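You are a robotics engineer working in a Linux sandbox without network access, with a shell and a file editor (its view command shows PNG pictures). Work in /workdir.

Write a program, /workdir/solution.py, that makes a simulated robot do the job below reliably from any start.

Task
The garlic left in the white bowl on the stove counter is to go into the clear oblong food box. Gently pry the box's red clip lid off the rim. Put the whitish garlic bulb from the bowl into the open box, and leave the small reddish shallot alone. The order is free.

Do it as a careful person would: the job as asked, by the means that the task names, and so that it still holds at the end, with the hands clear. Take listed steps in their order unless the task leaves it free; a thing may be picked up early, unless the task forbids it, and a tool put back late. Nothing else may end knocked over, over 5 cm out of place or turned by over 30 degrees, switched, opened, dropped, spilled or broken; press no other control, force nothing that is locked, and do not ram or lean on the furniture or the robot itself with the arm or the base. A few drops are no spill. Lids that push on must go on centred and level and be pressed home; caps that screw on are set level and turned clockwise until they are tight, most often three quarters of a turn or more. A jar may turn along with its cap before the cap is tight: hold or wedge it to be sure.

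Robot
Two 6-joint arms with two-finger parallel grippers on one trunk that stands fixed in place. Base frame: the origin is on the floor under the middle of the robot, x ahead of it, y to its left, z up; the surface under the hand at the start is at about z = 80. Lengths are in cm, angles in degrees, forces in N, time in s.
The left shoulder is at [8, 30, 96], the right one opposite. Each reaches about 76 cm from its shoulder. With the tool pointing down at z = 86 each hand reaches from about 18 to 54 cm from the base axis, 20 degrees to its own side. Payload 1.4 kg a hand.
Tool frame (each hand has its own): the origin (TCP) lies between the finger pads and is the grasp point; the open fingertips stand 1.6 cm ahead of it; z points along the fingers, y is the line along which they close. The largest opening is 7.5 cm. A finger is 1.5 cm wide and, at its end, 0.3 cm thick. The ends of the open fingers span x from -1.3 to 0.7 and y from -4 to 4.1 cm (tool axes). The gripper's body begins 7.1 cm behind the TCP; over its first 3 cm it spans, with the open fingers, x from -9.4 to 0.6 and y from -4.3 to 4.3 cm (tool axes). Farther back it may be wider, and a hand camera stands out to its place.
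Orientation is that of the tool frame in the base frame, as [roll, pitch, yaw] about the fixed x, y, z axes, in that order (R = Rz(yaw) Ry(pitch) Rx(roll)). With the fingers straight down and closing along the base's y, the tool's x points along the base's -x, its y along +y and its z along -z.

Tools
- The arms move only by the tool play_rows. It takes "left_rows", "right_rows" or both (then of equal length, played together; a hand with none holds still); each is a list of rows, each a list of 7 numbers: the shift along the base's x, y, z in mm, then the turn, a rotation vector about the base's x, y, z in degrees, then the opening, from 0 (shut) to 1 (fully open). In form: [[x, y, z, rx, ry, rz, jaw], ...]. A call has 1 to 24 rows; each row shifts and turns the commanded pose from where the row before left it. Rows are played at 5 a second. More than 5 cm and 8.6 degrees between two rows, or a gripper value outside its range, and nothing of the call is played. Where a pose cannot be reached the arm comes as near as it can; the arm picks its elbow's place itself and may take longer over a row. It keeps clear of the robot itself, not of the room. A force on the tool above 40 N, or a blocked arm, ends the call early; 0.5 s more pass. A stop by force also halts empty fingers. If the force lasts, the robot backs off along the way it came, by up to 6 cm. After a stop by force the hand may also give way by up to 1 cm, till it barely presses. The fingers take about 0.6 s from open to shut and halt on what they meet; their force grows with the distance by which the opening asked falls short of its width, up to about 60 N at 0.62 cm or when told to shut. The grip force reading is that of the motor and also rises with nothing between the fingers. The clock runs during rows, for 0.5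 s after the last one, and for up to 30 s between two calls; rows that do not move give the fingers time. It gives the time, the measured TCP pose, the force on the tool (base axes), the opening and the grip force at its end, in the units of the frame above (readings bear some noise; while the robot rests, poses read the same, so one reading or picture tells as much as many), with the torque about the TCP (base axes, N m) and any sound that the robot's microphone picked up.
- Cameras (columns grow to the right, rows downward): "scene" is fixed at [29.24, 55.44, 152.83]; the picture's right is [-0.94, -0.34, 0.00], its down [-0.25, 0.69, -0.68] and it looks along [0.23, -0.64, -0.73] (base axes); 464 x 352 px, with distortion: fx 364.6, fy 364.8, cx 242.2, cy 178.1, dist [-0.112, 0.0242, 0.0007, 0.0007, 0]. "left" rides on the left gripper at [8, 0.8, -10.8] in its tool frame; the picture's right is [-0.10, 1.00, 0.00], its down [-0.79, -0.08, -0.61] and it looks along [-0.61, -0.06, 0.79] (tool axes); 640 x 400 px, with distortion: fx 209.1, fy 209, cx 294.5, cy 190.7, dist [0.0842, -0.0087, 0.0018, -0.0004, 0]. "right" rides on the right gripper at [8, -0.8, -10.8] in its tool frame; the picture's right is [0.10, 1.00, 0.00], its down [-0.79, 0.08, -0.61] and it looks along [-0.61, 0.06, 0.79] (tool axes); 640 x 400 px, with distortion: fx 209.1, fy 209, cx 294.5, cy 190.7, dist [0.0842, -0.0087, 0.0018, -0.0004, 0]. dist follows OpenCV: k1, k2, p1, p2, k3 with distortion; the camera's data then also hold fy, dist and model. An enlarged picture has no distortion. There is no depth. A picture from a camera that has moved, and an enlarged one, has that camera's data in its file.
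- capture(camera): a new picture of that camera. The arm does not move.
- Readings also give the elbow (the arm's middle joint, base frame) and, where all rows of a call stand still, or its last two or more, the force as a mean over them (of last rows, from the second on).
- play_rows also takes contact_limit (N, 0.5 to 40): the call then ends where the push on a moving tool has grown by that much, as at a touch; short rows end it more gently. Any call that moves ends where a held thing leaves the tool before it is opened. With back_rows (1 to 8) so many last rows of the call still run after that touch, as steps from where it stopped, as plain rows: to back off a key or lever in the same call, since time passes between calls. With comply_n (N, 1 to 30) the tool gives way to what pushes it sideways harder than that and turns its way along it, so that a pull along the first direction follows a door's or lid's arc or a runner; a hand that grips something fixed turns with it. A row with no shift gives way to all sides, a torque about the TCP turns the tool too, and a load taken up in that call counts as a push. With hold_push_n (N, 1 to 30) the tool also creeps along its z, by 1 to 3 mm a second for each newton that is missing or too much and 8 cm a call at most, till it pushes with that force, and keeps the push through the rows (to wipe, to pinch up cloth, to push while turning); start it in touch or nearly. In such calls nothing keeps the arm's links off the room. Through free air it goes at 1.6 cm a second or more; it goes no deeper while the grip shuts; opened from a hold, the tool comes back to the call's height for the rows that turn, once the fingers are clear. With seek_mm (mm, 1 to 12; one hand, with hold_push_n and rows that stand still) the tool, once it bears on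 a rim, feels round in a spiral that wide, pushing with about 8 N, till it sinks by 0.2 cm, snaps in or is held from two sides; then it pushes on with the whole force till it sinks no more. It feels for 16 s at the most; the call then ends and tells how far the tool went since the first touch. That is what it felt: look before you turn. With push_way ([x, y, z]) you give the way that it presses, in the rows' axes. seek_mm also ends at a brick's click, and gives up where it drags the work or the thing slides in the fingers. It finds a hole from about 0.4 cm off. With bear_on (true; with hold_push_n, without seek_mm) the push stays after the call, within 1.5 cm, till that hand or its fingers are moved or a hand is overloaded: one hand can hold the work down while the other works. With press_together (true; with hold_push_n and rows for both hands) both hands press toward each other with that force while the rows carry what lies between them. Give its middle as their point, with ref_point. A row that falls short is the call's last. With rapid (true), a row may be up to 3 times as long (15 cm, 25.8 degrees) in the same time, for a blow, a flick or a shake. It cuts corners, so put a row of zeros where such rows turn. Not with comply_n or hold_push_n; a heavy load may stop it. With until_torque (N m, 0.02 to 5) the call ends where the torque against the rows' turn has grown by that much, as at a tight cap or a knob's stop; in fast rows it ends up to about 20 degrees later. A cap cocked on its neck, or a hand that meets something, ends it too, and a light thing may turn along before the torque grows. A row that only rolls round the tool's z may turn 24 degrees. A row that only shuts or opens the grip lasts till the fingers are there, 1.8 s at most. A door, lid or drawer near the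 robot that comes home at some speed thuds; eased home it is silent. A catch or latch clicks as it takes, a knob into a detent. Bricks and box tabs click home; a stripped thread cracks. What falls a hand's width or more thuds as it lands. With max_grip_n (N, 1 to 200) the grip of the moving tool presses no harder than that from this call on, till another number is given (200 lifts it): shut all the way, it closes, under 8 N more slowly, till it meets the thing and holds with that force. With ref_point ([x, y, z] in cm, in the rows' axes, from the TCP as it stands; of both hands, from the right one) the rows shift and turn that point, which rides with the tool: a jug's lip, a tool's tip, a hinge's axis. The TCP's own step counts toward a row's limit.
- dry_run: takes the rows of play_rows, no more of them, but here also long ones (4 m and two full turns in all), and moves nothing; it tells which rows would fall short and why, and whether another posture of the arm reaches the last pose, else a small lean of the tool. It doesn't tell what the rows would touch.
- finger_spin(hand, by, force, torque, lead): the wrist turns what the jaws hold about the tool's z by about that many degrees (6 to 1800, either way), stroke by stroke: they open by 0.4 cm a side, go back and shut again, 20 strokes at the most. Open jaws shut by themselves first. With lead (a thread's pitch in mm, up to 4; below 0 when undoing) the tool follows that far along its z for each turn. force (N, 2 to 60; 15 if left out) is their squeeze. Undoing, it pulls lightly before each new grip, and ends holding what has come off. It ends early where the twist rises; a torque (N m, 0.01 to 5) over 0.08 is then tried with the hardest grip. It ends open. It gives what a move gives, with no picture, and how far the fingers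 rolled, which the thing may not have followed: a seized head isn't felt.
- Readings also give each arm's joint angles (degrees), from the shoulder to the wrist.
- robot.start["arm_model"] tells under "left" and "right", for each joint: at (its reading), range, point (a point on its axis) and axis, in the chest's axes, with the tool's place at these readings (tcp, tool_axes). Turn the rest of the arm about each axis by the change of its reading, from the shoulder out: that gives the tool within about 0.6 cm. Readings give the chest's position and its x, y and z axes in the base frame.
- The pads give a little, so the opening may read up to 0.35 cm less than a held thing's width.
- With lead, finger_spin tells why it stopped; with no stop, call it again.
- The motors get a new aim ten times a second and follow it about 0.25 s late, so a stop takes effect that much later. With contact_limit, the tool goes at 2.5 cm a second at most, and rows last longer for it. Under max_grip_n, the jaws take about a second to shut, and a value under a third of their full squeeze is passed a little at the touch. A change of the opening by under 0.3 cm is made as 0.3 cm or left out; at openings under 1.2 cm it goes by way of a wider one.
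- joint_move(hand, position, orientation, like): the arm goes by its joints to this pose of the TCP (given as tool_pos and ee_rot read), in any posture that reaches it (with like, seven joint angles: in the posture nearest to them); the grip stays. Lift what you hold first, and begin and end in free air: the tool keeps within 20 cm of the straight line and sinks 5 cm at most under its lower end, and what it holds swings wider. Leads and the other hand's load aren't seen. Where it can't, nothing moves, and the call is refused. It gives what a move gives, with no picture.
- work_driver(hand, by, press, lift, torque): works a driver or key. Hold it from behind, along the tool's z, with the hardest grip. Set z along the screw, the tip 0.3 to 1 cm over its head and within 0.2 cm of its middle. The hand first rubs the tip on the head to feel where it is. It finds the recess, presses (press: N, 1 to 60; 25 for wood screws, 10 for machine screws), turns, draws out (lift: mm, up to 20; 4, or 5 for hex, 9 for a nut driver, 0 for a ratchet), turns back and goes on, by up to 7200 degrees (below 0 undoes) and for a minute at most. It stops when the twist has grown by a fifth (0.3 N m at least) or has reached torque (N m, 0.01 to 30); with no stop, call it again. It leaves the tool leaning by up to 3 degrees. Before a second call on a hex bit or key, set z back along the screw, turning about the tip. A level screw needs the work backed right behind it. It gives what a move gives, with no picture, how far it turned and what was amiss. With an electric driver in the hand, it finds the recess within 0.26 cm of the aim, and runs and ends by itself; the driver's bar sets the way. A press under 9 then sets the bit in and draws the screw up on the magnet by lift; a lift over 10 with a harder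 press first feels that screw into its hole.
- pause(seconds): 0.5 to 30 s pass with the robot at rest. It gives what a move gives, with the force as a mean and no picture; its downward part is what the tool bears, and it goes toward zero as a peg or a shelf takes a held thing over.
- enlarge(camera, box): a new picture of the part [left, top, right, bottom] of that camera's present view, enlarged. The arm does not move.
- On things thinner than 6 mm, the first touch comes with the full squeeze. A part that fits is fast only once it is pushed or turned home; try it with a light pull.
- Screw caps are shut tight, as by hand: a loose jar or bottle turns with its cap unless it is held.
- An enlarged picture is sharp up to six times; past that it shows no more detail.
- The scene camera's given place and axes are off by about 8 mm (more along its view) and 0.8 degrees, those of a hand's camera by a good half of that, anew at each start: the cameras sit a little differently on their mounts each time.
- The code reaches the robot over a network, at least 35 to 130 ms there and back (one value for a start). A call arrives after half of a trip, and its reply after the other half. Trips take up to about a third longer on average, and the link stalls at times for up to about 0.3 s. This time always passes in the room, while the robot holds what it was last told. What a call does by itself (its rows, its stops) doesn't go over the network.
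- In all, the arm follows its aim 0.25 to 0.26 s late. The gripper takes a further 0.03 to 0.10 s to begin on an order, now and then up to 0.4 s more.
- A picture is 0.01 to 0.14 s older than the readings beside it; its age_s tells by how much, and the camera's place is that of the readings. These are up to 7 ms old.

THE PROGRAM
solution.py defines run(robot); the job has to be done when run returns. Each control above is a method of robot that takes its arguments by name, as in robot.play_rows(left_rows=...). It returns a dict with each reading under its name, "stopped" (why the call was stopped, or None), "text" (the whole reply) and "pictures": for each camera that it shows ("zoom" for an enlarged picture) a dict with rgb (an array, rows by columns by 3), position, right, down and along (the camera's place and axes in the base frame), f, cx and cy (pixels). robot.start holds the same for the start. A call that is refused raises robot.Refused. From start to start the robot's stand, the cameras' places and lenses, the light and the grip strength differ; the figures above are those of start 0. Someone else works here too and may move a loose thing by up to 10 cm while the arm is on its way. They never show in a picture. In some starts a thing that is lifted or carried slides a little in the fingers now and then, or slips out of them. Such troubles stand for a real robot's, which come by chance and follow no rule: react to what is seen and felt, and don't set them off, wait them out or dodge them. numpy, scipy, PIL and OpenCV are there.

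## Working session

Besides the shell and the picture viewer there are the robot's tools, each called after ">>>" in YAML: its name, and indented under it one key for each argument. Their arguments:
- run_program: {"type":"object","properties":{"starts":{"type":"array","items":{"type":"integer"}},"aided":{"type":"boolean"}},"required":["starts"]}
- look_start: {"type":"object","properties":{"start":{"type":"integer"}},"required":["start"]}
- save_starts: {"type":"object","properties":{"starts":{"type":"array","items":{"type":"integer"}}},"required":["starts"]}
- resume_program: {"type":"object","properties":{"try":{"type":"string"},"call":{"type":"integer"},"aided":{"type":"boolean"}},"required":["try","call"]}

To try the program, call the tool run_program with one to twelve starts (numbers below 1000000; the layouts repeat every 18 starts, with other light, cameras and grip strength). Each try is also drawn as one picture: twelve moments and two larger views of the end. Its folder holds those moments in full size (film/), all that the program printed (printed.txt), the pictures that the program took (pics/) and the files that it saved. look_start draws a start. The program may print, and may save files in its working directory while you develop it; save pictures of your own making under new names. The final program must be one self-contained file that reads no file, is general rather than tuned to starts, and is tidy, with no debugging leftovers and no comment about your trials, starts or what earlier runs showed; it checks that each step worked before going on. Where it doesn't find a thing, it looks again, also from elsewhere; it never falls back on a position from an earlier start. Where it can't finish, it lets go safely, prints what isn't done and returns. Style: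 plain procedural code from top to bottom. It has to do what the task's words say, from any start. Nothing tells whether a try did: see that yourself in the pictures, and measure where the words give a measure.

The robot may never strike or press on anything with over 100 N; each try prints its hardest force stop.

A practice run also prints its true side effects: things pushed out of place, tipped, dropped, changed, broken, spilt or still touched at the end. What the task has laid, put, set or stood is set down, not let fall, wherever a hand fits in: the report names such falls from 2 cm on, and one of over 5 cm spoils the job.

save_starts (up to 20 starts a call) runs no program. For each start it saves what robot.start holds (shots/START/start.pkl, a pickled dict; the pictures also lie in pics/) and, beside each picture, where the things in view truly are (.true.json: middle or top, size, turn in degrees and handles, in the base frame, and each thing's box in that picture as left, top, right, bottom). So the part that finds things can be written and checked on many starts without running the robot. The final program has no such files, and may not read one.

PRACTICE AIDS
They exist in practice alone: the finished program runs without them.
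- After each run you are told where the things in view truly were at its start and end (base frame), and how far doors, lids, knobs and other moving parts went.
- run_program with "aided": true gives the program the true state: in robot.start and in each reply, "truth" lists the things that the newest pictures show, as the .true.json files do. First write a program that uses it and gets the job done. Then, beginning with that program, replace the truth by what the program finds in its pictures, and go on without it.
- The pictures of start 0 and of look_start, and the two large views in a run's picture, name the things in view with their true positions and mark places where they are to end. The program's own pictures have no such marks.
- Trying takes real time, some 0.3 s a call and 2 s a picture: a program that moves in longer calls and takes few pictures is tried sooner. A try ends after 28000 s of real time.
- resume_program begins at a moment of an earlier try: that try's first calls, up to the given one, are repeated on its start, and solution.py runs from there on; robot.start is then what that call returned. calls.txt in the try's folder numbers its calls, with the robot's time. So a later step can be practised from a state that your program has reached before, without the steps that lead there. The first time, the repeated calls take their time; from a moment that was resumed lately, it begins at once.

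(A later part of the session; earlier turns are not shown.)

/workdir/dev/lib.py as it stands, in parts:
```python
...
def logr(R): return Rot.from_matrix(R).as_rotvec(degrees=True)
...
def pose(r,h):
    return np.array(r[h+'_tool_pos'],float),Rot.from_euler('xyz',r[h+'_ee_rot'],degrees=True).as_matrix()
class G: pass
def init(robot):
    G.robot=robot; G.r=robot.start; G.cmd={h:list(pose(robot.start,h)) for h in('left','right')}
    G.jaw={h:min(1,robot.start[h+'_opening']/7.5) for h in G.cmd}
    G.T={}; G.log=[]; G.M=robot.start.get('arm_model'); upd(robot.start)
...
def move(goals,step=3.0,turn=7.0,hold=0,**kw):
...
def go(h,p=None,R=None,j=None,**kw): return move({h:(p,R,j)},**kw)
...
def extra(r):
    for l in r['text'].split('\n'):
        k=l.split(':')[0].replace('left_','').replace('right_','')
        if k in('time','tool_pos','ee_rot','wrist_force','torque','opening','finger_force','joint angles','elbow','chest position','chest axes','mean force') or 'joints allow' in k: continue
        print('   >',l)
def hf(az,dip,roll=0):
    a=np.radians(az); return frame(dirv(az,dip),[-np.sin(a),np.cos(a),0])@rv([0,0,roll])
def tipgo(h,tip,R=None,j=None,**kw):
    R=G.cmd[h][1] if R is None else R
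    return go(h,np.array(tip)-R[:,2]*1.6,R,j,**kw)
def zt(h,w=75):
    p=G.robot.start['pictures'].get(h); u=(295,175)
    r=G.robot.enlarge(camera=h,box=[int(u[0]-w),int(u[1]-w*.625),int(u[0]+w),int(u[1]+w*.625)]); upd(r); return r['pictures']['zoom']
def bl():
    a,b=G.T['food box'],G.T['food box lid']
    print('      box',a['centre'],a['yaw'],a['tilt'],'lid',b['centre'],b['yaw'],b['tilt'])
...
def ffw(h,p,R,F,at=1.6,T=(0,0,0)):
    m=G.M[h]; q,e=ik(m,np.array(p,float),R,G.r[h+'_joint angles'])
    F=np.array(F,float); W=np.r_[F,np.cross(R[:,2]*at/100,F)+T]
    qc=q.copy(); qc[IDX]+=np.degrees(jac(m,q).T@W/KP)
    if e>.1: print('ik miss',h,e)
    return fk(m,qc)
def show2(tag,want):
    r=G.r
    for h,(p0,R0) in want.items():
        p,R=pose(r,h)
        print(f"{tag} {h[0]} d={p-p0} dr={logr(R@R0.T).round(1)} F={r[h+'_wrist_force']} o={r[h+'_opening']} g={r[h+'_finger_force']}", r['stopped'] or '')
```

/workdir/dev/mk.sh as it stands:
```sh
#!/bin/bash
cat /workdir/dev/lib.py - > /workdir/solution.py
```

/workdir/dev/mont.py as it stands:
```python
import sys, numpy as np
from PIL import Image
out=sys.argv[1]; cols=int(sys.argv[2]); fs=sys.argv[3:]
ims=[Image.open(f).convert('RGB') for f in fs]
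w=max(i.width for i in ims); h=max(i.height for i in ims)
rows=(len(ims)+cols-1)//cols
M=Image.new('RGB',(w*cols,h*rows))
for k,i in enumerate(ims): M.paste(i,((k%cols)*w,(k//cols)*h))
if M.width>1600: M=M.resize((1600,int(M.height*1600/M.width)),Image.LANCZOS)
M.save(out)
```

```bash
cd /workdir; sed -n '/^def run/,$p' solution.py; cat runs/015_start2/printed.txt | head -80; cat shots/2/pics/000_scene.true.json | head -120
```

```text
def run(robot):
    init(robot)
    c=np.array(G.T['food box lid']['centre'])
    move({'right':([40,-30,95],None,None),'left':([40,25,96],None,None)})
    move({'right':([43,-26,94],hf(45,15,90),None),'left':([46,8,95],hf(-60,10,-90),0)})
    R=hf(72,3,90); z=R[:,2]; RL=hf(-76,-10,-90); zl=RL[:,2]
    E=c+[-1.0,-8.45,-.2]
    go('right',E-z*5,R,0.45)
    go('right',E-z*0.3,step=1)
    go('right',j=0,hold=3); bl()
    go('right',E-z*0.3+[0,0,6],hf(72,-3,90),step=1); bl()
    L=G.T['food box lid']; c=np.array(L['centre']); s=(c[1]-G.T['food box']['centre'][1])/3.25
    W=c+[-1,7.7,-1.7-7.7*s]
    tipgo('left',W+[0,3,0],RL); tipgo('left',W+[0,0.6,0],step=1); zt('left'); print(G.r['left_joint angles'])
    w={h:pose(G.r,h) for h in G.cmd}
    for N in (5,10,15):
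        move({'left':(*ffw('left',*w['left'],[0,-N,0]),0),'right':(*ffw('right',*w['right'],[0,N,1]),0)},step=.5,turn=2); show2('push',w); bl()
    zt('left')
    for j in (.06,.12,.18,.25,.35):
        go('left',j=j,hold=2); show2('open',{'left':w['left']}); zt('left'); bl()
      box [51.5, -10.9, 83.6] -90.0 2 lid [51.5, -10.8, 86.9] -90.0 2
      box [51.3, -10.6, 89.1] -90.0 2 lid [51.2, -10.7, 92.4] -90.0 2
   > left hand out of reach, approached as far as the arm can: row 4 (row 4: joint 4 at its end (1 is at the shoulder); short by 1.0 cm and 4.0 degrees)
[17.1, 61.1, 0.0, 101.6, -86.5, 34.2, 101.1]
push l d=[-0.02 -0.13  0.06] dr=[-0.  -0.2 -0.3] F=[2.2, 4.6, -1.3] o=0.0 g=38.0 
push r d=[ 0.    0.02 -0.02] dr=[0. 0. 0.] F=[-1.8, -4.5, 1.7] o=0.86 g=52.4 
      box [51.6, -11.0, 89.1] -91.0 2 lid [51.5, -11.1, 92.4] -91.0 2
push l d=[-0.22 -0.24  0.05] dr=[-0.  -0.6 -0.8] F=[0.9, 9.9, 0.9] o=0.0 g=37.3 
push r d=[-0.09  0.13  0.03] dr=[ 0.  -0.2  0.2] F=[1.7, -8.8, -0.5] o=0.86 g=51.7 
      box [51.5, -11.0, 89.1] -90.0 2 lid [51.4, -11.1, 92.4] -91.0 2
push l d=[-0.31 -0.37 -0.13] dr=[ 0.3 -0.5 -1.1] F=[-0.6, 14.6, 0.7] o=0.0 g=38.2 
push r d=[-0.07  0.25 -0.17] dr=[0.  0.6 0.5] F=[3.2, -17.5, -4.4] o=0.86 g=52.5 
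      box [51.5, -11.0, 88.9] -90.0 2 lid [51.5, -11.1, 92.2] -90.0 2
open l d=[-0.3  -0.32 -0.2 ] dr=[ 0.2 -0.3 -1. ] F=[-2.5, 14.2, 1.3] o=0.39 g=0.1 
      box [51.5, -11.0, 88.9] -90.0 2 lid [51.5, -11.1, 92.1] -91.0 2
open l d=[-0.31 -0.31 -0.2 ] dr=[ 0.1 -0.1 -1.1] F=[-0.7, 14.5, 0.6] o=0.81 g=0.2 
      box [51.5, -11.0, 88.8] -91.0 1 lid [51.5, -11.1, 92.0] -91.0 1
open l d=[-0.29 -0.3  -0.24] dr=[ 0.2  0.1 -1.1] F=[-0.5, 14.4, 0.9] o=1.12 g=0.1 
      box [51.5, -11.0, 88.8] -91.0 2 lid [51.5, -11.1, 92.1] -91.0 2
open l d=[-0.28 -0.29 -0.34] dr=[ 0.4  0.2 -1. ] F=[0.7, 14.5, 0.7] o=1.64 g=0.1 
      box [51.6, -11.0, 88.9] -91.0 2 lid [51.5, -11.1, 92.2] -91.0 2
open l d=[-0.33 -0.24 -0.71] dr=[ 0.4  0.7 -1.1] F=[-2.7, 14.7, 0.3] o=2.44 g=0.1 
      box [51.5, -11.0, 88.9] -91.0 2 lid [51.5, -11.1, 92.2] -91.0 2
{"time_s": 0.0, "things": [{"name": "food box", "centre": [51.5, -11.0, 83.4], "size": [15.7, 10.8, 6.7], "yaw": -90.0, "tilt": 0, "foot_top_z": [80.0, 86.7], "box": [201, 251, 274, 307]}, {"name": "garlic bulb", "centre": [68.5, 6.4, 83.5], "size": [4.5, 4.5, 4.2], "yaw": -90.0, "tilt": 0, "foot_top_z": [81.4, 85.6], "box": [339, 213, 362, 234]}, {"name": "shallot", "centre": [47.5, 25.0, 81.7], "size": [2.9, 2.9, 3.4], "yaw": -90.0, "tilt": 0, "foot_top_z": [80.0, 83.4], "box": [275, 144, 288, 156]}, {"name": "food box lid", "centre": [51.5, -11.0, 86.6], "size": [16.9, 11.6, 1.0], "yaw": -90.0, "tilt": 0, "foot_top_z": [86.2, 87.1], "box": [198, 212, 280, 293]}, {"name": "tomato sauce bottle", "centre": [63.0, 31.2, 91.8], "size": [7.2, 5.0, 23.5], "yaw": -90.0, "tilt": 0, "foot_top_z": [80.0, 103.5], "box": [337, 69, 375, 164]}, {"name": "sugar jar", "centre": [68.0, 20.5, 90.7], "size": [9.2, 9.2, 21.3], "yaw": -90.0, "tilt": 0, "foot_top_z": [80.0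, 101.3], "box": [340, 120, 398, 191]}, {"name": "annatto oil bottle", "centre": [71.0, -33.5, 91.8], "size": [7.6, 7.6, 23.5], "yaw": -90.0, "tilt": 0, "foot_top_z": [80.0, 103.5], "box": [291, 347, 340, 370]}, {"name": "sugar jar lid", "centre": [68.0, 20.5, 100.5], "size": [8.8, 8.7, 2.4], "yaw": -90.0, "tilt": 0, "foot_top_z": [99.3, 101.7], "box": [355, 99, 402, 134]}, {"name": "stock powder jar", "centre": [74.0, 35.8, 91.2], "size": [10.0, 10.0, 22.3], "yaw": -90.0, "tilt": 0, "foot_top_z": [80.0, 102.3], "box": [375, 85, 438, 169]}, {"name": "pan lid", "centre": [71.5, -13.6, 85.6], "size": [22.4, 22.4, 4.6], "yaw": -90.0, "tilt": 0, "foot_top_z": [83.3, 87.9], "box": [275, 253, 409, 370]}, {"name": "brown plate", "centre": [71.5, -13.6, 81.7], "size": [22.0, 20.9, 3.3], "yaw": -90.0, "tilt": 0, "foot_top_z": [80.0, 83.3], "box": [279, 258, 406, 369]}, {"name": "stock powder jar lid", "centre": [74.0, 35.8, 101.5], "size": [9.6, 9.5, 2.4], "yaw": -90.0, "tilt": 0, "foot_top_z": [100.3, 102.7], "box": [394, 67, 441, 99]}, {"name": "serving bowl", "centre": [68.5, 6.4, 83.6], "size": [17.0, 16.2, 7.2], "yaw": -90.0, "tilt": 0, "foot_top_z": [80.0, 87.2], "box": [310, 181, 397, 248]}, {"name": "hob right zone button", "centre": [65.0, 64.0, 86.0], "handles": [[65.0, 64.0, 86.1]], "moves": "slides", "axis": [0.0, 0.0, -1.0], "now": -0.0, "shut_open": [0.0, 0.2], "box": [378, 75, 386, 78]}]}
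```

```bash
cd /workdir; python dev/mont.py pics/a.png 3 runs/015_start2/pics/*zoom.png; echo
```

```text
(no output)
```

View /workdir/pics/a.png

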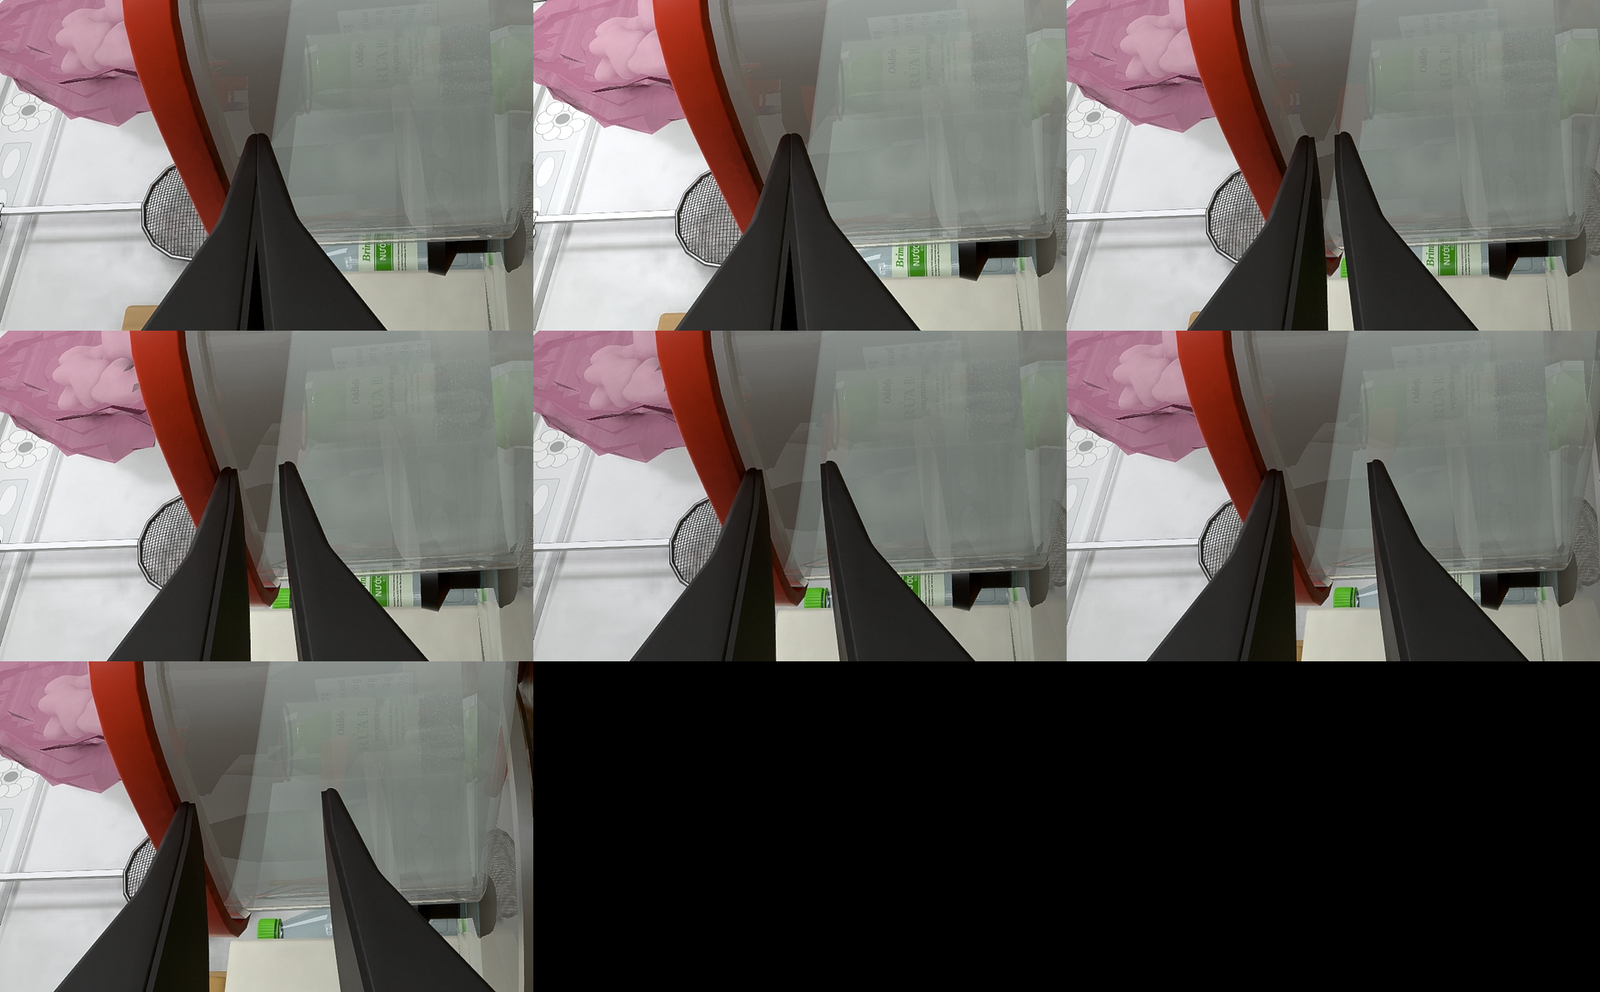

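View /workdir/runs/015_start2/film.png

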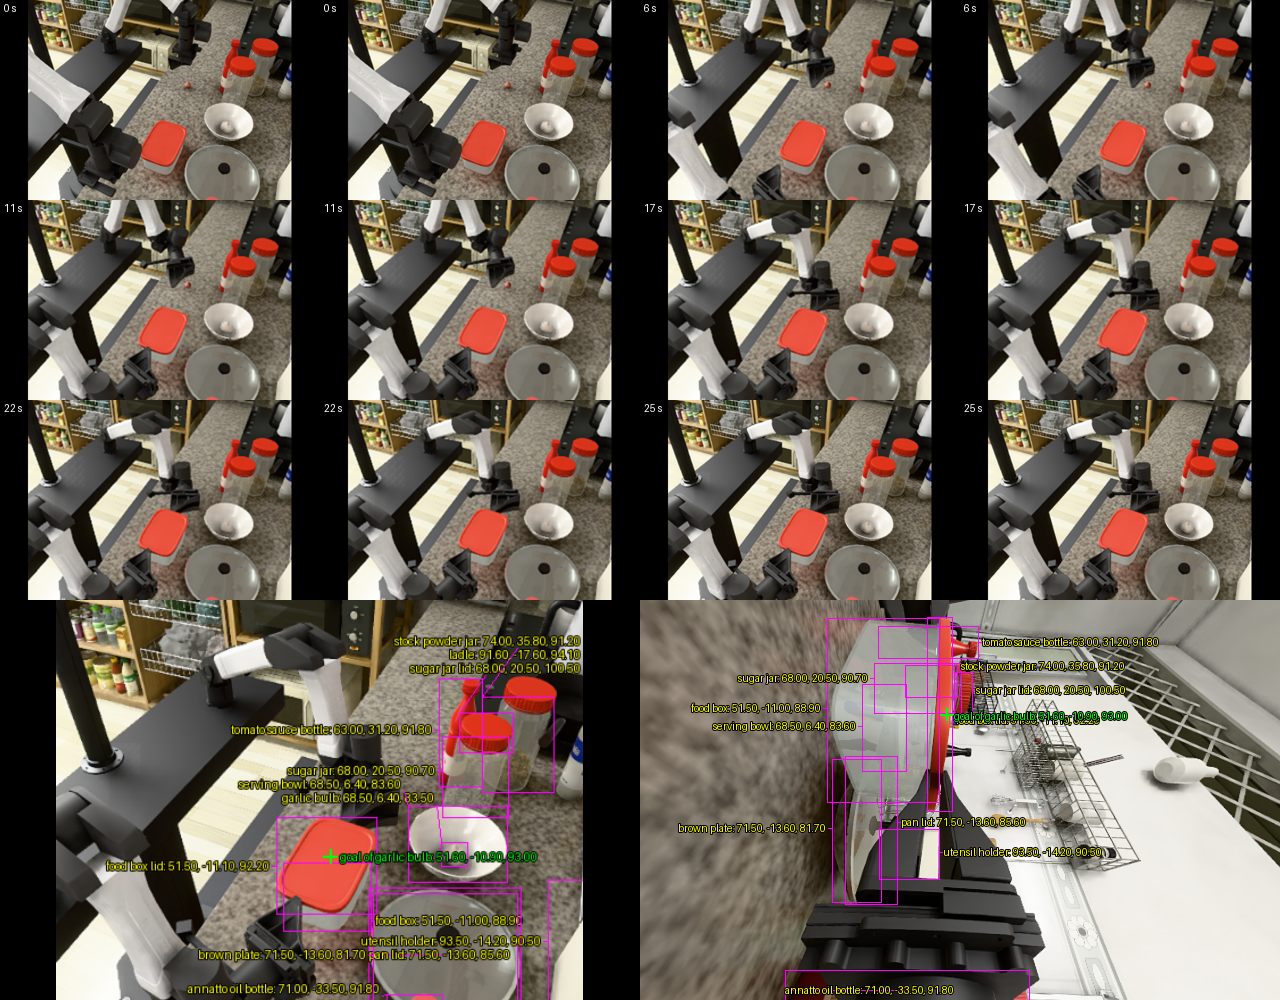

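```bash
cd /workdir; dev/mk.sh <<'E'
def run(robot):
    init(robot)
    c=np.array(G.T['food box lid']['centre'])
    move({'right':([40,-30,95],None,None),'left':([40,25,96],None,None)})
    RL=hf(-42,48,0); zl=RL[:,2]
    W=c+[0,3.5,0.3]
    move({'right':([43,-26,94],hf(45,15,90),None),'left':(W+[0,0,5]-zl*1.6,RL,0)})
    R=hf(72,3,90); z=R[:,2]
    E=c+[-1.0,-8.45,-.2]
    go('right',E-z*5,R,0.45)
    go('right',E-z*0.3,step=1)
    go('right',j=0,hold=3); bl()
    tipgo('left',W+[0,0,0.2],step=1); bl()
    w={h:pose(G.r,h) for h in G.cmd}
    for P,F,H in ((10,0,0),(20,0,0),(30,0,0),(30,4,0),(30,8,0),(30,11,0),(30,11,5),(30,11,10),(30,14,12)):
        move({'left':(*ffw('left',*w['left'],[0,0,-P]),0),'right':(*ffw('right',*w['right'],[0,-H,F],at=0.5),0)},step=.5,turn=2); show2(f'{P} {F} {H}',w); bl()
E
```

```text
(no output)
```

>>> run_program:
  starts: [2]
  aided: true

```text
start 2: the program ran to its end; ended at 60 s after 17 calls; force stops 0; side effects: tub0/cap is still touched; picture: runs/016_start2/film.png
truly, at the start (base frame, cm): food box middle [51.5, -11.0, 83.4], turned -90.0 degrees; garlic bulb middle [68.5, 6.4, 83.5], turned -90.0 degrees; shallot middle [47.5, 25.0, 81.7], turned -90.0 degrees; food box lid middle [51.5, -11.0, 86.6], turned -90.0 degrees; tomato sauce bottle middle [63.0, 31.2, 91.8], turned -90.0 degrees; sugar jar middle [68.0, 20.5, 90.7], turned -90.0 degrees; annatto oil bottle middle [71.0, -33.5, 91.8], turned -90.0 degrees; sugar jar lid middle [68.0, 20.5, 100.5], turned -90.0 degrees; stock powder jar middle [74.0, 35.8, 91.2], turned -90.0 degrees; pan lid middle [71.5, -13.6, 85.6], turned -90.0 degrees; brown plate middle [71.5, -13.6, 81.7], turned -90.0 degrees; stock powder jar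 lid middle [74.0, 35.8, 101.5], turned -90.0 degrees; serving bowl middle [68.5, 6.4, 83.6], turned -90.0 degrees; hob right zone button middle [65.0, 64.0, 86.0], slid to -0.0 (shut 0.0, open 0.2)
truly, at the end (base frame, cm): food box middle [52.6, -12.4, 83.8], turned -91.0 degrees; garlic bulb middle [68.5, 6.4, 83.5], turned -90.0 degrees; food box lid middle [52.6, -12.2, 87.1], turned -91.0 degrees; pan lid middle [71.5, -13.6, 85.6], turned -90.0 degrees; brown plate middle [71.5, -13.6, 81.7], turned -90.0 degrees; serving bowl middle [68.5, 6.4, 83.6], turned -90.0 degrees; annatto oil bottle middle [71.0, -33.5, 91.8], turned -90.0 degrees; sugar jar middle [68.0, 20.5, 90.7], turned -90.0 degrees; shallot middle [47.5, 25.0, 81.7], turned -90.0 degrees; sugar jar lid middle [68.0, 20.5, 100.5], turned -90.0 degrees; salt jar middle [86.0, -39.3, 89.9], turned -90.0 degrees; tomato sauce bottle middle [63.0, 31.2, 91.8], turned -90.0 degrees; utensil holder middle [93.5, -14.2, 90.5], turned -90.0 degrees; ladle middle [91.6, -17.6, 94.1], turned -1.0 degrees
truly, parts that move: hob right zone button slides from 0 (shut) to 2 (open) mm: -0 at the start, -0 to -0 on the way, -0 at the end
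ed; the commanded pose is now the measured one
30 8 0 r d=[ 0.62 -0.45  0.06] dr=[-0.7 -0.1 -1.5] F=[-0.7, -0.8, 0.3] o=0.86 g=52.1 stopped in row 11 (left hand): the arm was blocked; the commanded pose is now the measured one
      box [52.3, -11.3, 83.5] -91.0 1 lid [52.3, -11.2, 86.8] -91.0 1
   > stops so far: 4
   > stopped in row 24 (left hand): the arm was blocked; the commanded pose is now the measured one
30 11 0 l d=[ 2.44 -1.07  0.08] dr=[-3.1 -7.6  1.4] F=[1.6, -1.1, 1.3] o=0.0 g=40.6 stopped in row 24 (left hand): the arm was blocked; the commanded pose is now the measured one
30 11 0 r d=[ 0.65 -0.33  0.42] dr=[-0.3 -0.4 -1.3] F=[-0.1, -1.1, 0.4] o=0.86 g=51.8 stopped in row 24 (left hand): the arm was blocked; the commanded pose is now the measured one
      box [52.3, -11.2, 83.7] -91.0 2 lid [52.3, -11.1, 86.9] -91.0 3
   > stops so far: 5
   > stopped in row 24 (left hand): the arm was blocked; the commanded pose is now the measured one
30 11 5 l d=[ 2.42 -0.66  0.04] dr=[-2.8 -7.9  1.8] F=[1.5, -0.7, 0.4] o=0.0 g=40.2 stopped in row 24 (left hand): the arm was blocked; the commanded pose is now the measured one
30 11 5 r d=[ 0.73 -0.51  0.45] dr=[-0.2 -0.3 -1.5] F=[0.2, 0.8, -0.4] o=0.86 g=52.1 stopped in row 24 (left hand): the arm was blocked; the commanded pose is now the measured one
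      box [52.3, -11.2, 83.7] -91.0 3 lid [52.3, -11.1, 87.0] -91.0 3
   > stops so far: 6
   > stopped in row 24 (left hand): the arm was blocked; the commanded pose is now the measured one
30 11 10 l d=[ 2.16 -0.43 -0.05] dr=[-2.4 -7.6  2.2] F=[0.3, 0.3, 0.2] o=0.0 g=40.4 stopped in row 24 (left hand): the arm was blocked; the commanded pose is now the measured one
30 11 10 r d=[ 0.76 -0.92  0.48] dr=[-0.3 -0.1 -1.8] F=[0.0, 0.1, 0.9] o=0.86 g=51.9 stopped in row 24 (left hand): the arm was blocked; the commanded pose is now the measured one
      box [52.4, -11.6, 83.7] -91.0 3 lid [52.4, -11.5, 87.0] -91.0 3
   > stops so far: 7
   > stopped in row 24 (left hand): the arm was blocked; the commanded pose is now the measured one
30 14 12 l d=[ 2.29 -0.43 -0.03] dr=[-2.3 -7.8  2.4] F=[2.7, -1.2, 1.0] o=0.0 g=40.1 stopped in row 24 (left hand): the arm was blocked; the commanded pose is now the measured one
30 14 12 r d=[ 0.89 -1.61  0.76] dr=[-0.2 -0.7 -2.2] F=[0.1, -0.8, 0.0] o=0.86 g=52.0 stopped in row 24 (left hand): the arm was blocked; the commanded pose is now the measured one
      box [52.6, -12.4, 83.8] -91.0 4 lid [52.6, -12.2, 87.1] -91.0 4
```

```bash
cd /workdir; head -22 runs/016_start2/printed.txt | cut -c1-220
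```

```text
      box [51.5, -10.8, 83.5] -90.0 1 lid [51.5, -10.8, 86.8] -90.0 1
      box [51.5, -10.8, 83.5] -90.0 1 lid [51.5, -10.8, 86.8] -90.0 1
10 0 0 l d=[ 0.04  0.26 -0.64] dr=[ 0.3 -0.1  0.2] F=[-5.6, 3.6, 9.1] o=0.0 g=39.9 
10 0 0 r d=[ 0.  -0.1  0. ] dr=[-0.1 -0.2 -0.1] F=[-1.2, 0.4, 0.2] o=0.86 g=52.0 
      box [51.5, -10.8, 83.5] -90.0 1 lid [51.5, -10.8, 86.8] -90.0 1
20 0 0 l d=[-0.06  0.26 -0.98] dr=[ 0.4 -0.3  0.2] F=[-5.5, 2.7, 19.8] o=0.0 g=39.6 
20 0 0 r d=[ 0.01 -0.1  -0.08] dr=[-0.2 -0.2 -0.2] F=[-0.6, -0.2, -0.4] o=0.86 g=52.0 
      box [51.5, -10.9, 83.5] -90.0 1 lid [51.6, -10.8, 86.7] -90.0 1
   > stops so far: 1
   > stopped in row 13 (left hand): the arm was blocked; the commanded pose is now the measured one
30 0 0 l d=[ 0.2  -0.01 -0.53] dr=[-0.2 -1.8  0.5] F=[-2.9, 0.5, 4.1] o=0.0 g=40.5 stopped in row 13 (left hand): the arm was blocked; the commanded pose is now the measured one
30 0 0 r d=[ 0.09 -0.25 -0.21] dr=[-0.3 -0.4 -0.6] F=[-0.5, -0.7, 2.2] o=0.86 g=52.7 stopped in row 13 (left hand): the arm was blocked; the commanded pose is now the measured one
      box [51.7, -11.0, 83.4] -90.0 0 lid [51.7, -11.0, 86.7] -90.0 0
   > stops so far: 1
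   > stops so far: 2
   > stopped in row 10 (left hand): the arm was blocked; the commanded pose is now the measured one
30 4 0 l d=[ 0.39 -0.1  -0.51] dr=[-0.3 -2.4  0.5] F=[-1.9, 1.7, 2.1] o=0.0 g=40.1 stopped in row 10 (left hand): the arm was blocked; the commanded pose is now the measured one
30 4 0 r d=[ 0.23 -0.3  -0.25] dr=[-0.3 -0.5 -0.7] F=[0.5, -0.6, 0.9] o=0.86 g=52.4 stopped in row 10 (left hand): the arm was blocked; the commanded pose is now the measured one
      box [51.8, -11.1, 83.4] -90.0 0 lid [51.8, -11.1, 86.6] -90.0 0
   > stops so far: 2
   > stops so far: 3
   > stopped in row 11 (left hand): the arm was blocked; the commanded pose is now the measured one
```

```bash
cd /workdir; cat > /tmp/a.py <<'E'
import sys; sys.path.insert(0,'dev')
from lib import *
M,L=pickle.load(open('runs/016_start2/log.pkl','rb'))
G.M=M
r,c=L[5]; G.r=r; w=pose(r,'left')
for P in (10,20,25,30):
    p,R=ffw('left',*w,[0,0,-P]); print(P,p-w[0],np.linalg.norm(p-w[0]),logr(R@w[1].T))
for r,c in L[5:10]:
    print(r['time'],r['left_joint angles'],r['stopped'])
print(L[8][0]['text'])
E
python /tmp/a.py; cat runs/016_start2/calls.txt | cut -c1-150 | head -20
```

```text
10 [-2.16  1.82 -6.03] 6.655961346653137 [5.7  6.82 0.13]
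20 [ -4.86   4.06 -11.49] 13.115768021969949 [11.41 13.62  0.23]
25 [ -6.37   5.32 -13.98] 16.262208539663277 [14.27 17.02  0.28]
30 [ -8.     6.66 -16.31] 19.347911162653357 [17.13 20.42  0.31]
11.0 [38.8, 43.8, 0.0, 71.7, 22.0, 87.9, -2.1] None
14.1 [38.6, 43.8, 0.0, 73.1, 20.6, 88.1, -2.3] None
17.3 [38.7, 43.8, 0.0, 74.0, 19.6, 88.4, -2.3] None
20.5 [39.0, 43.3, 0.0, 74.8, 17.8, 89.2, -2.2] stopped in row 13 (left hand): the arm was blocked; the commanded pose is now the measured one
28.5 [39.0, 43.4, 0.0, 74.6, 17.3, 89.3, -2.4] stopped in row 10 (left hand): the arm was blocked; the commanded pose is now the measured one
time: 20.5
left_tool_pos: [51.13, -6.63, 88.72]
left_ee_rot: [178.7, 44.1, 137.9]
left_wrist_force: [-2.9, 0.5, 4.1]
left_torque: [0.06, 0.05, 0.07]
left_opening: 0.0
left_finger_force: 40.5
left_joint angles: [39.0, 43.3, 0.0, 74.8, 17.8, 89.2, -2.2]
left_elbow: [21.59, 17.4, 115.19]
right_tool_pos: [50.4, -20.12, 86.47]
right_ee_rot: [93.0, 0.5, 161.6]
right_wrist_force: [-0.5, -0.7, 2.2]
right_torque: [0.28, -0.05, -0.01]
right_opening: 0.86
right_finger_force: 52.7
right_joint angles: [-9.5, 54.9, 0.0, 107.0, -53.2, 9.4, 71.0]
right_elbow: [29.31, -33.91, 111.19]
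left joints allow a turn about the tool's z of: [110.0, -120.0]
right joints allow a turn about the tool's z of: [50.0, -190.0]
chest position: [-0.01, 0.0, 96.0]
chest axes: [[1.0, 0.0, 0.0002], [0.0, 1.0, 0.0], [-0.0002, 0.0, 1.0]]
stops so far: 1
stopped in row 13 (left hand): the arm was blocked; the commanded pose is now the measured one
1 1.2 s play_rows
2 4.6 s play_rows
3 6.2 s play_rows
4 7.8 s play_rows
5 9.4 s play_rows
6 11.0 s play_rows
7 14.1 s play_rows
8 17.3 s play_rows
9 20.5 s play_rows
10 25.9 s play_rows
11 28.5 s play_rows
12 33.9 s play_rows
13 36.6 s play_rows
14 42.5 s play_rows
15 48.4 s play_rows
16 54.3 s play_rows
17 60.2 s play_rows
```

```bash
cd /workdir; sed -i "s/'joints allow' in k: continue/'joints allow' in k or 'stop' in k: continue/" dev/lib.py; sed -i "s/g={r\[h+'_finger_force'\]}\", r\['stopped'\] or '')/g={r[h+'_finger_force']}\", (r['stopped'] or '')[:50])/" dev/lib.py; dev/mk.sh <<'E'
def run(robot):
    init(robot)
    c=np.array(G.T['food box lid']['centre'])
    move({'right':([40,-30,95],None,None),'left':([40,25,96],None,None)})
    RL=hf(-42,48,0); zl=RL[:,2]
    W=c+[0,1.5,0.3]
    move({'right':([43,-26,94],hf(45,15,90),None),'left':(W+[0,0,5]-zl*1.6,RL,0)})
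    R=hf(72,3,90); z=R[:,2]
    E=c+[-1.0,-8.45,-.2]
    go('right',E-z*5,R,0.45)
    go('right',E-z*0.3,step=1)
    go('right',j=0,hold=3); bl()
    tipgo('left',W+[0,0,0.2],step=1); bl()
    w={h:pose(G.r,h) for h in G.cmd}
    for P,F,H in ((20,0,0),(20,5,0),(20,8,0),(20,8,5),(20,8,10),(20,8,15)):
        move({'left':(*ffw('left',*w['left'],[0,-H*.3,-P]),0),'right':(*ffw('right',*w['right'],[0,-H,F],at=0.5),0)},step=1,turn=2); show2(f'{P} {F} {H}',w); bl()
E
```

```text
(no output)
```

>>> run_program:
  starts: [2]
  aided: true

```text
start 2: the program ran to its end; ended at 26 s after 12 calls; force stops 0; side effects: tub0/cap is still touched; picture: runs/017_start2/film.png
truly, at the start (base frame, cm): food box middle [51.5, -11.0, 83.4], turned -90.0 degrees; garlic bulb middle [68.5, 6.4, 83.5], turned -90.0 degrees; shallot middle [47.5, 25.0, 81.7], turned -90.0 degrees; food box lid middle [51.5, -11.0, 86.6], turned -90.0 degrees; tomato sauce bottle middle [63.0, 31.2, 91.8], turned -90.0 degrees; sugar jar middle [68.0, 20.5, 90.7], turned -90.0 degrees; annatto oil bottle middle [71.0, -33.5, 91.8], turned -90.0 degrees; sugar jar lid middle [68.0, 20.5, 100.5], turned -90.0 degrees; stock powder jar middle [74.0, 35.8, 91.2], turned -90.0 degrees; pan lid middle [71.5, -13.6, 85.6], turned -90.0 degrees; brown plate middle [71.5, -13.6, 81.7], turned -90.0 degrees; stock powder jar lid middle [74.0, 35.8, 101.5], turned -90.0 degrees; serving bowl middle [68.5, 6.4, 83.6], turned -90.0 degrees; hob right zone button middle [65.0, 64.0, 86.0], slid to -0.0 (shut 0.0, open 0.2)
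truly, at the end (base frame, cm): food box middle [52.2, -13.4, 83.6], turned -92.0 degrees; garlic bulb middle [68.5, 6.4, 83.5], turned -90.0 degrees; food box lid middle [52.2, -13.3, 86.9], turned -92.0 degrees; pan lid middle [71.5, -13.6, 85.6], turned -90.0 degrees; brown plate middle [71.5, -13.6, 81.7], turned -90.0 degrees; annatto oil bottle middle [71.0, -33.5, 91.8], turned -90.0 degrees; serving bowl middle [68.5, 6.4, 83.6], turned -90.0 degrees; sugar jar middle [68.0, 20.5, 90.7], turned -90.0 degrees; shallot middle [47.5, 25.0, 81.7], turned -90.0 degrees; sugar jar lid middle [68.0, 20.5, 100.5], turned -90.0 degrees; salt jar middle [86.0, -39.3, 89.9], turned -90.0 degrees; ladle middle [91.6, -17.6, 94.1], turned -1.0 degrees; utensil holder middle [93.5, -14.2, 90.5], turned -90.0 degrees; tomato sauce bottle middle [63.0, 31.2, 91.8], turned -90.0 degrees
truly, parts that move: hob right zone button slides from 0 (shut) to 2 (open) mm: -0 at the start, -0 to -0 on the way, -0 at the end
      box [51.5, -10.8, 83.5] -90.0 1 lid [51.5, -10.8, 86.7] -90.0 1
      box [51.5, -10.8, 83.5] -90.0 1 lid [51.5, -10.8, 86.7] -90.0 1
20 0 0 l d=[-0.06  0.1  -1.14] dr=[ 0.8 -0.1  0. ] F=[-2.3, 1.9, 20.3] o=0.0 g=39.7 
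20 0 0 r d=[ 0.07 -0.12 -0.19] dr=[-0.3 -0.3 -0.3] F=[0.9, -1.5, -2.0] o=0.86 g=51.7 
      box [51.5, -10.9, 83.4] -90.0 0 lid [51.5, -10.9, 86.6] -90.0 0
20 5 0 l d=[ 0.09  0.07 -1.15] dr=[ 0.6 -0.4  0.1] F=[-4.9, 2.4, 20.1] o=0.0 g=39.8 
20 5 0 r d=[ 0.13 -0.23 -0.06] dr=[-0.3 -0.3 -0.4] F=[0.9, -1.2, -5.5] o=0.86 g=52.0 
      box [51.6, -11.0, 83.4] -91.0 0 lid [51.7, -11.0, 86.7] -91.0 0
20 8 0 l d=[ 0.22 -0.06 -1.09] dr=[ 0.3 -0.8  0.3] F=[-3.5, 2.7, 19.2] o=0.0 g=39.9 
20 8 0 r d=[ 0.24 -0.32  0.12] dr=[-0.  -0.1 -0.7] F=[0.7, -1.2, -5.8] o=0.86 g=51.7 
      box [51.8, -11.2, 83.5] -91.0 1 lid [51.8, -11.1, 86.7] -91.0 1
20 8 5 l d=[ 1.09 -1.06 -0.11] dr=[-2.3 -3.4  0.2] F=[1.3, -0.1, 0.8] o=0.0 g=40.2 stopped in row 2 (left hand): the arm was blocked;
20 8 5 r d=[ 0.59 -1.15  0.3 ] dr=[ 0.1 -0.1 -2.1] F=[0.1, 0.0, 1.2] o=0.86 g=52.4 stopped in row 2 (left hand): the arm was blocked;
      box [52.2, -11.9, 83.6] -92.0 2 lid [52.3, -11.8, 86.9] -92.0 2
20 8 10 l d=[ 1.55 -2.5  -0.08] dr=[-4.8 -4.6 -0.9] F=[0.9, -0.4, 0.6] o=0.0 g=40.4 stopped in row 14 (left hand): the arm was blocked
20 8 10 r d=[ 0.6  -1.77  0.33] dr=[ 0.2 -0.2 -2.3] F=[-0.1, -0.3, -0.2] o=0.86 g=52.5 stopped in row 14 (left hand): the arm was blocked
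      box [52.2, -12.4, 83.6] -92.0 2 lid [52.3, -12.3, 86.9] -92.0 2
20 8 15 l d=[ 0.83 -3.27 -0.12] dr=[-6.1 -3.7 -2.7] F=[-0.9, 0.2, 0.7] o=0.0 g=39.3 stopped in row 15 (left hand): the arm was blocked
20 8 15 r d=[ 0.46 -2.72  0.33] dr=[ 0.1 -0.4 -2.8] F=[0.2, 0.2, 0.4] o=0.86 g=52.1 stopped in row 15 (left hand): the arm was blocked
      box [52.2, -13.4, 83.6] -92.0 2 lid [52.2, -13.3, 86.9] -92.0 2
```

```bash
cd /workdir; dev/mk.sh <<'E'
def run(robot):
    init(robot)
    c=np.array(G.T['food box lid']['centre'])
    move({'right':([40,-30,95],None,None),'left':([40,25,96],None,None)})
    move({'right':([43,-26,94],hf(45,15,90),None),'left':([46,8,95],hf(-60,10,-90),0)})
    R=hf(72,3,90); z=R[:,2]; RL=hf(-78,5,-90)
    E=c+[-0.5,-8.45,-.2]
    go('right',E-z*5,R,0.45)
    go('right',E-z*0.3,step=1)
    go('right',j=0,hold=3,max_grip_n=30); bl()
    c=np.array(G.T['food box lid']['centre'])
    W=c+[-.5,7.8,-1.4]
    tipgo('left',W+[0,3,0],RL); tipgo('left',W+[0,0.6,0],step=1); zt('left')
    w={h:pose(G.r,h) for h in G.cmd}
    def sq(N,j,tag,**kw):
        move({'left':(*ffw('left',*w['left'],[0,-N,0]),j),'right':(*ffw('right',*w['right'],[0,N,-1]),0)},step=.7,turn=2,**kw); show2(tag,w); bl(); zt('left')
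    sq(6,0,'touch')
    w['left']=(w['left'][0]+[0,-.5,3.3],hf(-78,-2,-90))
    sq(6,0,'lift')
    sq(13,0,'13'); sq(20,0,'20')
    for j in (.08,.16,.24,.32,.4):
        go('left',j=j,hold=2); show2('open',{'left':w['left']}); zt('left'); bl()
E
```

```text
(no output)
```

>>> run_program:
  starts: [2]
  aided: true

```text
start 2: the program ran to its end; ended at 26 s after 26 calls; force stops 0; side effects: tub0 is still touched; tub0/cap is still touched; picture: runs/018_start2/film.png
truly, at the start (base frame, cm): food box middle [51.5, -11.0, 83.4], turned -90.0 degrees; garlic bulb middle [68.5, 6.4, 83.5], turned -90.0 degrees; shallot middle [47.5, 25.0, 81.7], turned -90.0 degrees; food box lid middle [51.5, -11.0, 86.6], turned -90.0 degrees; tomato sauce bottle middle [63.0, 31.2, 91.8], turned -90.0 degrees; sugar jar middle [68.0, 20.5, 90.7], turned -90.0 degrees; annatto oil bottle middle [71.0, -33.5, 91.8], turned -90.0 degrees; sugar jar lid middle [68.0, 20.5, 100.5], turned -90.0 degrees; stock powder jar middle [74.0, 35.8, 91.2], turned -90.0 degrees; pan lid middle [71.5, -13.6, 85.6], turned -90.0 degrees; brown plate middle [71.5, -13.6, 81.7], turned -90.0 degrees; stock powder jar lid middle [74.0, 35.8, 101.5], turned -90.0 degrees; serving bowl middle [68.5, 6.4, 83.6], turned -90.0 degrees; hob right zone button middle [65.0, 64.0, 86.0], slid to -0.0 (shut 0.0, open 0.2)
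truly, at the end (base frame, cm): food box middle [52.0, -10.9, 84.1], turned -98.0 degrees; garlic bulb middle [68.5, 6.4, 83.5], turned -90.0 degrees; food box lid middle [51.7, -11.3, 88.4], turned -96.0 degrees; serving bowl middle [68.5, 6.4, 83.6], turned -90.0 degrees; pan lid middle [71.5, -13.6, 85.6], turned -90.0 degrees; brown plate middle [71.5, -13.6, 81.7], turned -90.0 degrees; annatto oil bottle middle [71.0, -33.5, 91.8], turned -90.0 degrees; sugar jar middle [68.0, 20.5, 90.7], turned -90.0 degrees; shallot middle [47.5, 25.0, 81.7], turned -90.0 degrees; sugar jar lid middle [68.0, 20.5, 100.5], turned -90.0 degrees; tomato sauce bottle middle [63.0, 31.2, 91.8], turned -90.0 degrees; salt jar middle [86.0, -39.3, 89.9], turned -90.0 degrees; utensil holder middle [93.5, -14.2, 90.5], turned -90.0 degrees; ladle middle [91.6, -17.6, 94.1], turned -1.0 degrees; stock powder jar middle [74.0, 35.8, 91.2], turned -90.0 degrees
truly, parts that move: hob right zone button slides from 0 (shut) to 2 (open) mm: -0 at the start, -0 to -0 on the way, -0 at the end
      box [51.6, -10.8, 83.5] -90.0 1 lid [51.6, -10.8, 86.7] -90.0 1
touch l d=[-0.06 -0.12  0.09] dr=[0. 0. 0.] F=[-1.3, 5.9, 0.3] o=0.0 g=38.0 
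touch r d=[-0.03  0.12  0.05] dr=[ 0.  -0.2 -0.1] F=[-0.4, -7.1, 1.5] o=0.86 g=29.4 
      box [51.7, -11.0, 83.5] -91.0 1 lid [51.7, -10.9, 86.8] -91.0 1
lift l d=[-0.08  0.37 -1.59] dr=[1.7 2.9 0.8] F=[-2.4, 9.2, 0.9] o=0.0 g=38.3 
lift r d=[-0.03  0.03  0.17] dr=[ 0.3  0.4 -0.1] F=[-0.2, -6.4, 2.7] o=0.91 g=32.6 
      box [51.7, -10.8, 84.6] -91.0 6 lid [51.7, -11.1, 87.8] -91.0 5
13 l d=[ 0.16  0.11 -0.79] dr=[0.5 1.1 1.1] F=[3.0, 12.1, -4.2] o=0.0 g=37.4 
13 r d=[-0.51  0.34 -0.52] dr=[0.1 0.9 0.8] F=[1.1, -9.1, -1.6] o=1.04 g=31.1 
      box [51.7, -10.6, 84.7] -94.0 11 lid [51.6, -11.2, 87.9] -94.0 11
20 l d=[ 0.2  -0.07 -0.55] dr=[0.2 0.7 1.3] F=[3.7, 15.7, -2.7] o=0.0 g=37.9 
20 r d=[-0.44  0.48 -0.31] dr=[0.4 0.8 0.9] F=[1.5, -18.0, -2.0] o=1.04 g=31.3 
      box [51.9, -10.6, 84.9] -94.0 11 lid [51.8, -11.3, 88.1] -94.0 12
open l d=[ 0.33 -0.1  -0.57] dr=[0.3 0.5 1.7] F=[0.8, 18.0, -1.2] o=0.6 g=0.1 
      box [52.0, -10.7, 84.8] -95.0 10 lid [51.9, -11.3, 88.0] -95.0 10
   > heard: pop
open l d=[ 0.4  -0.11 -0.58] dr=[0.3 0.7 1.9] F=[0.8, 17.6, -1.1] o=1.2 g=0.0 
      box [51.9, -10.7, 84.5] -96.0 10 lid [51.8, -11.3, 88.0] -95.0 11
open l d=[ 0.44 -0.09 -0.63] dr=[0.4 0.4 2.1] F=[1.1, 18.3, -0.3] o=1.77 g=0.1 
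      box [51.9, -10.8, 84.4] -96.0 8 lid [51.7, -11.3, 88.1] -95.0 12
open l d=[ 0.55 -0.1  -0.64] dr=[0.4 0.4 2.3] F=[1.0, 18.5, -2.2] o=2.34 g=0.0 
      box [51.9, -10.8, 84.2] -97.0 7 lid [51.7, -11.3, 88.3] -95.0 13
open l d=[ 0.62 -0.11 -0.67] dr=[0.5 0.2 2.6] F=[1.9, 17.4, -3.1] o=3.04 g=0.0 
      box [52.0, -10.9, 84.1] -98.0 6 lid [51.7, -11.3, 88.4] -96.0 14
```

```bash
cd /workdir; python dev/mont.py pics/a.png 4 runs/018_start2/pics/*zoom.png; python - <<'E'
import pickle
M,L=pickle.load(open('runs/018_start2/log.pkl','rb'))
for r,c in L:
    if 'pop' in r['text']: print({k:v for k,v in r.items() if k not in('truth','text')}.keys()); print([ (k,v) for k,v in r.items() if 'pop' in str(v) and k!='text'])
E
```

```text
dict_keys(['stopped', 'time', 'left_tool_pos', 'left_ee_rot', 'left_wrist_force', 'left_mean force', 'left_torque', 'left_opening', 'left_finger_force', 'left_joint angles', 'left_elbow', 'right_tool_pos', 'right_ee_rot', 'right_wrist_force', 'right_mean force', 'right_torque', 'right_opening', 'right_finger_force', 'right_joint angles', 'right_elbow', "left joints allow a turn about the tool's z of", 'chest position', 'chest axes', 'heard'])
[('heard', 'pop')]
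```

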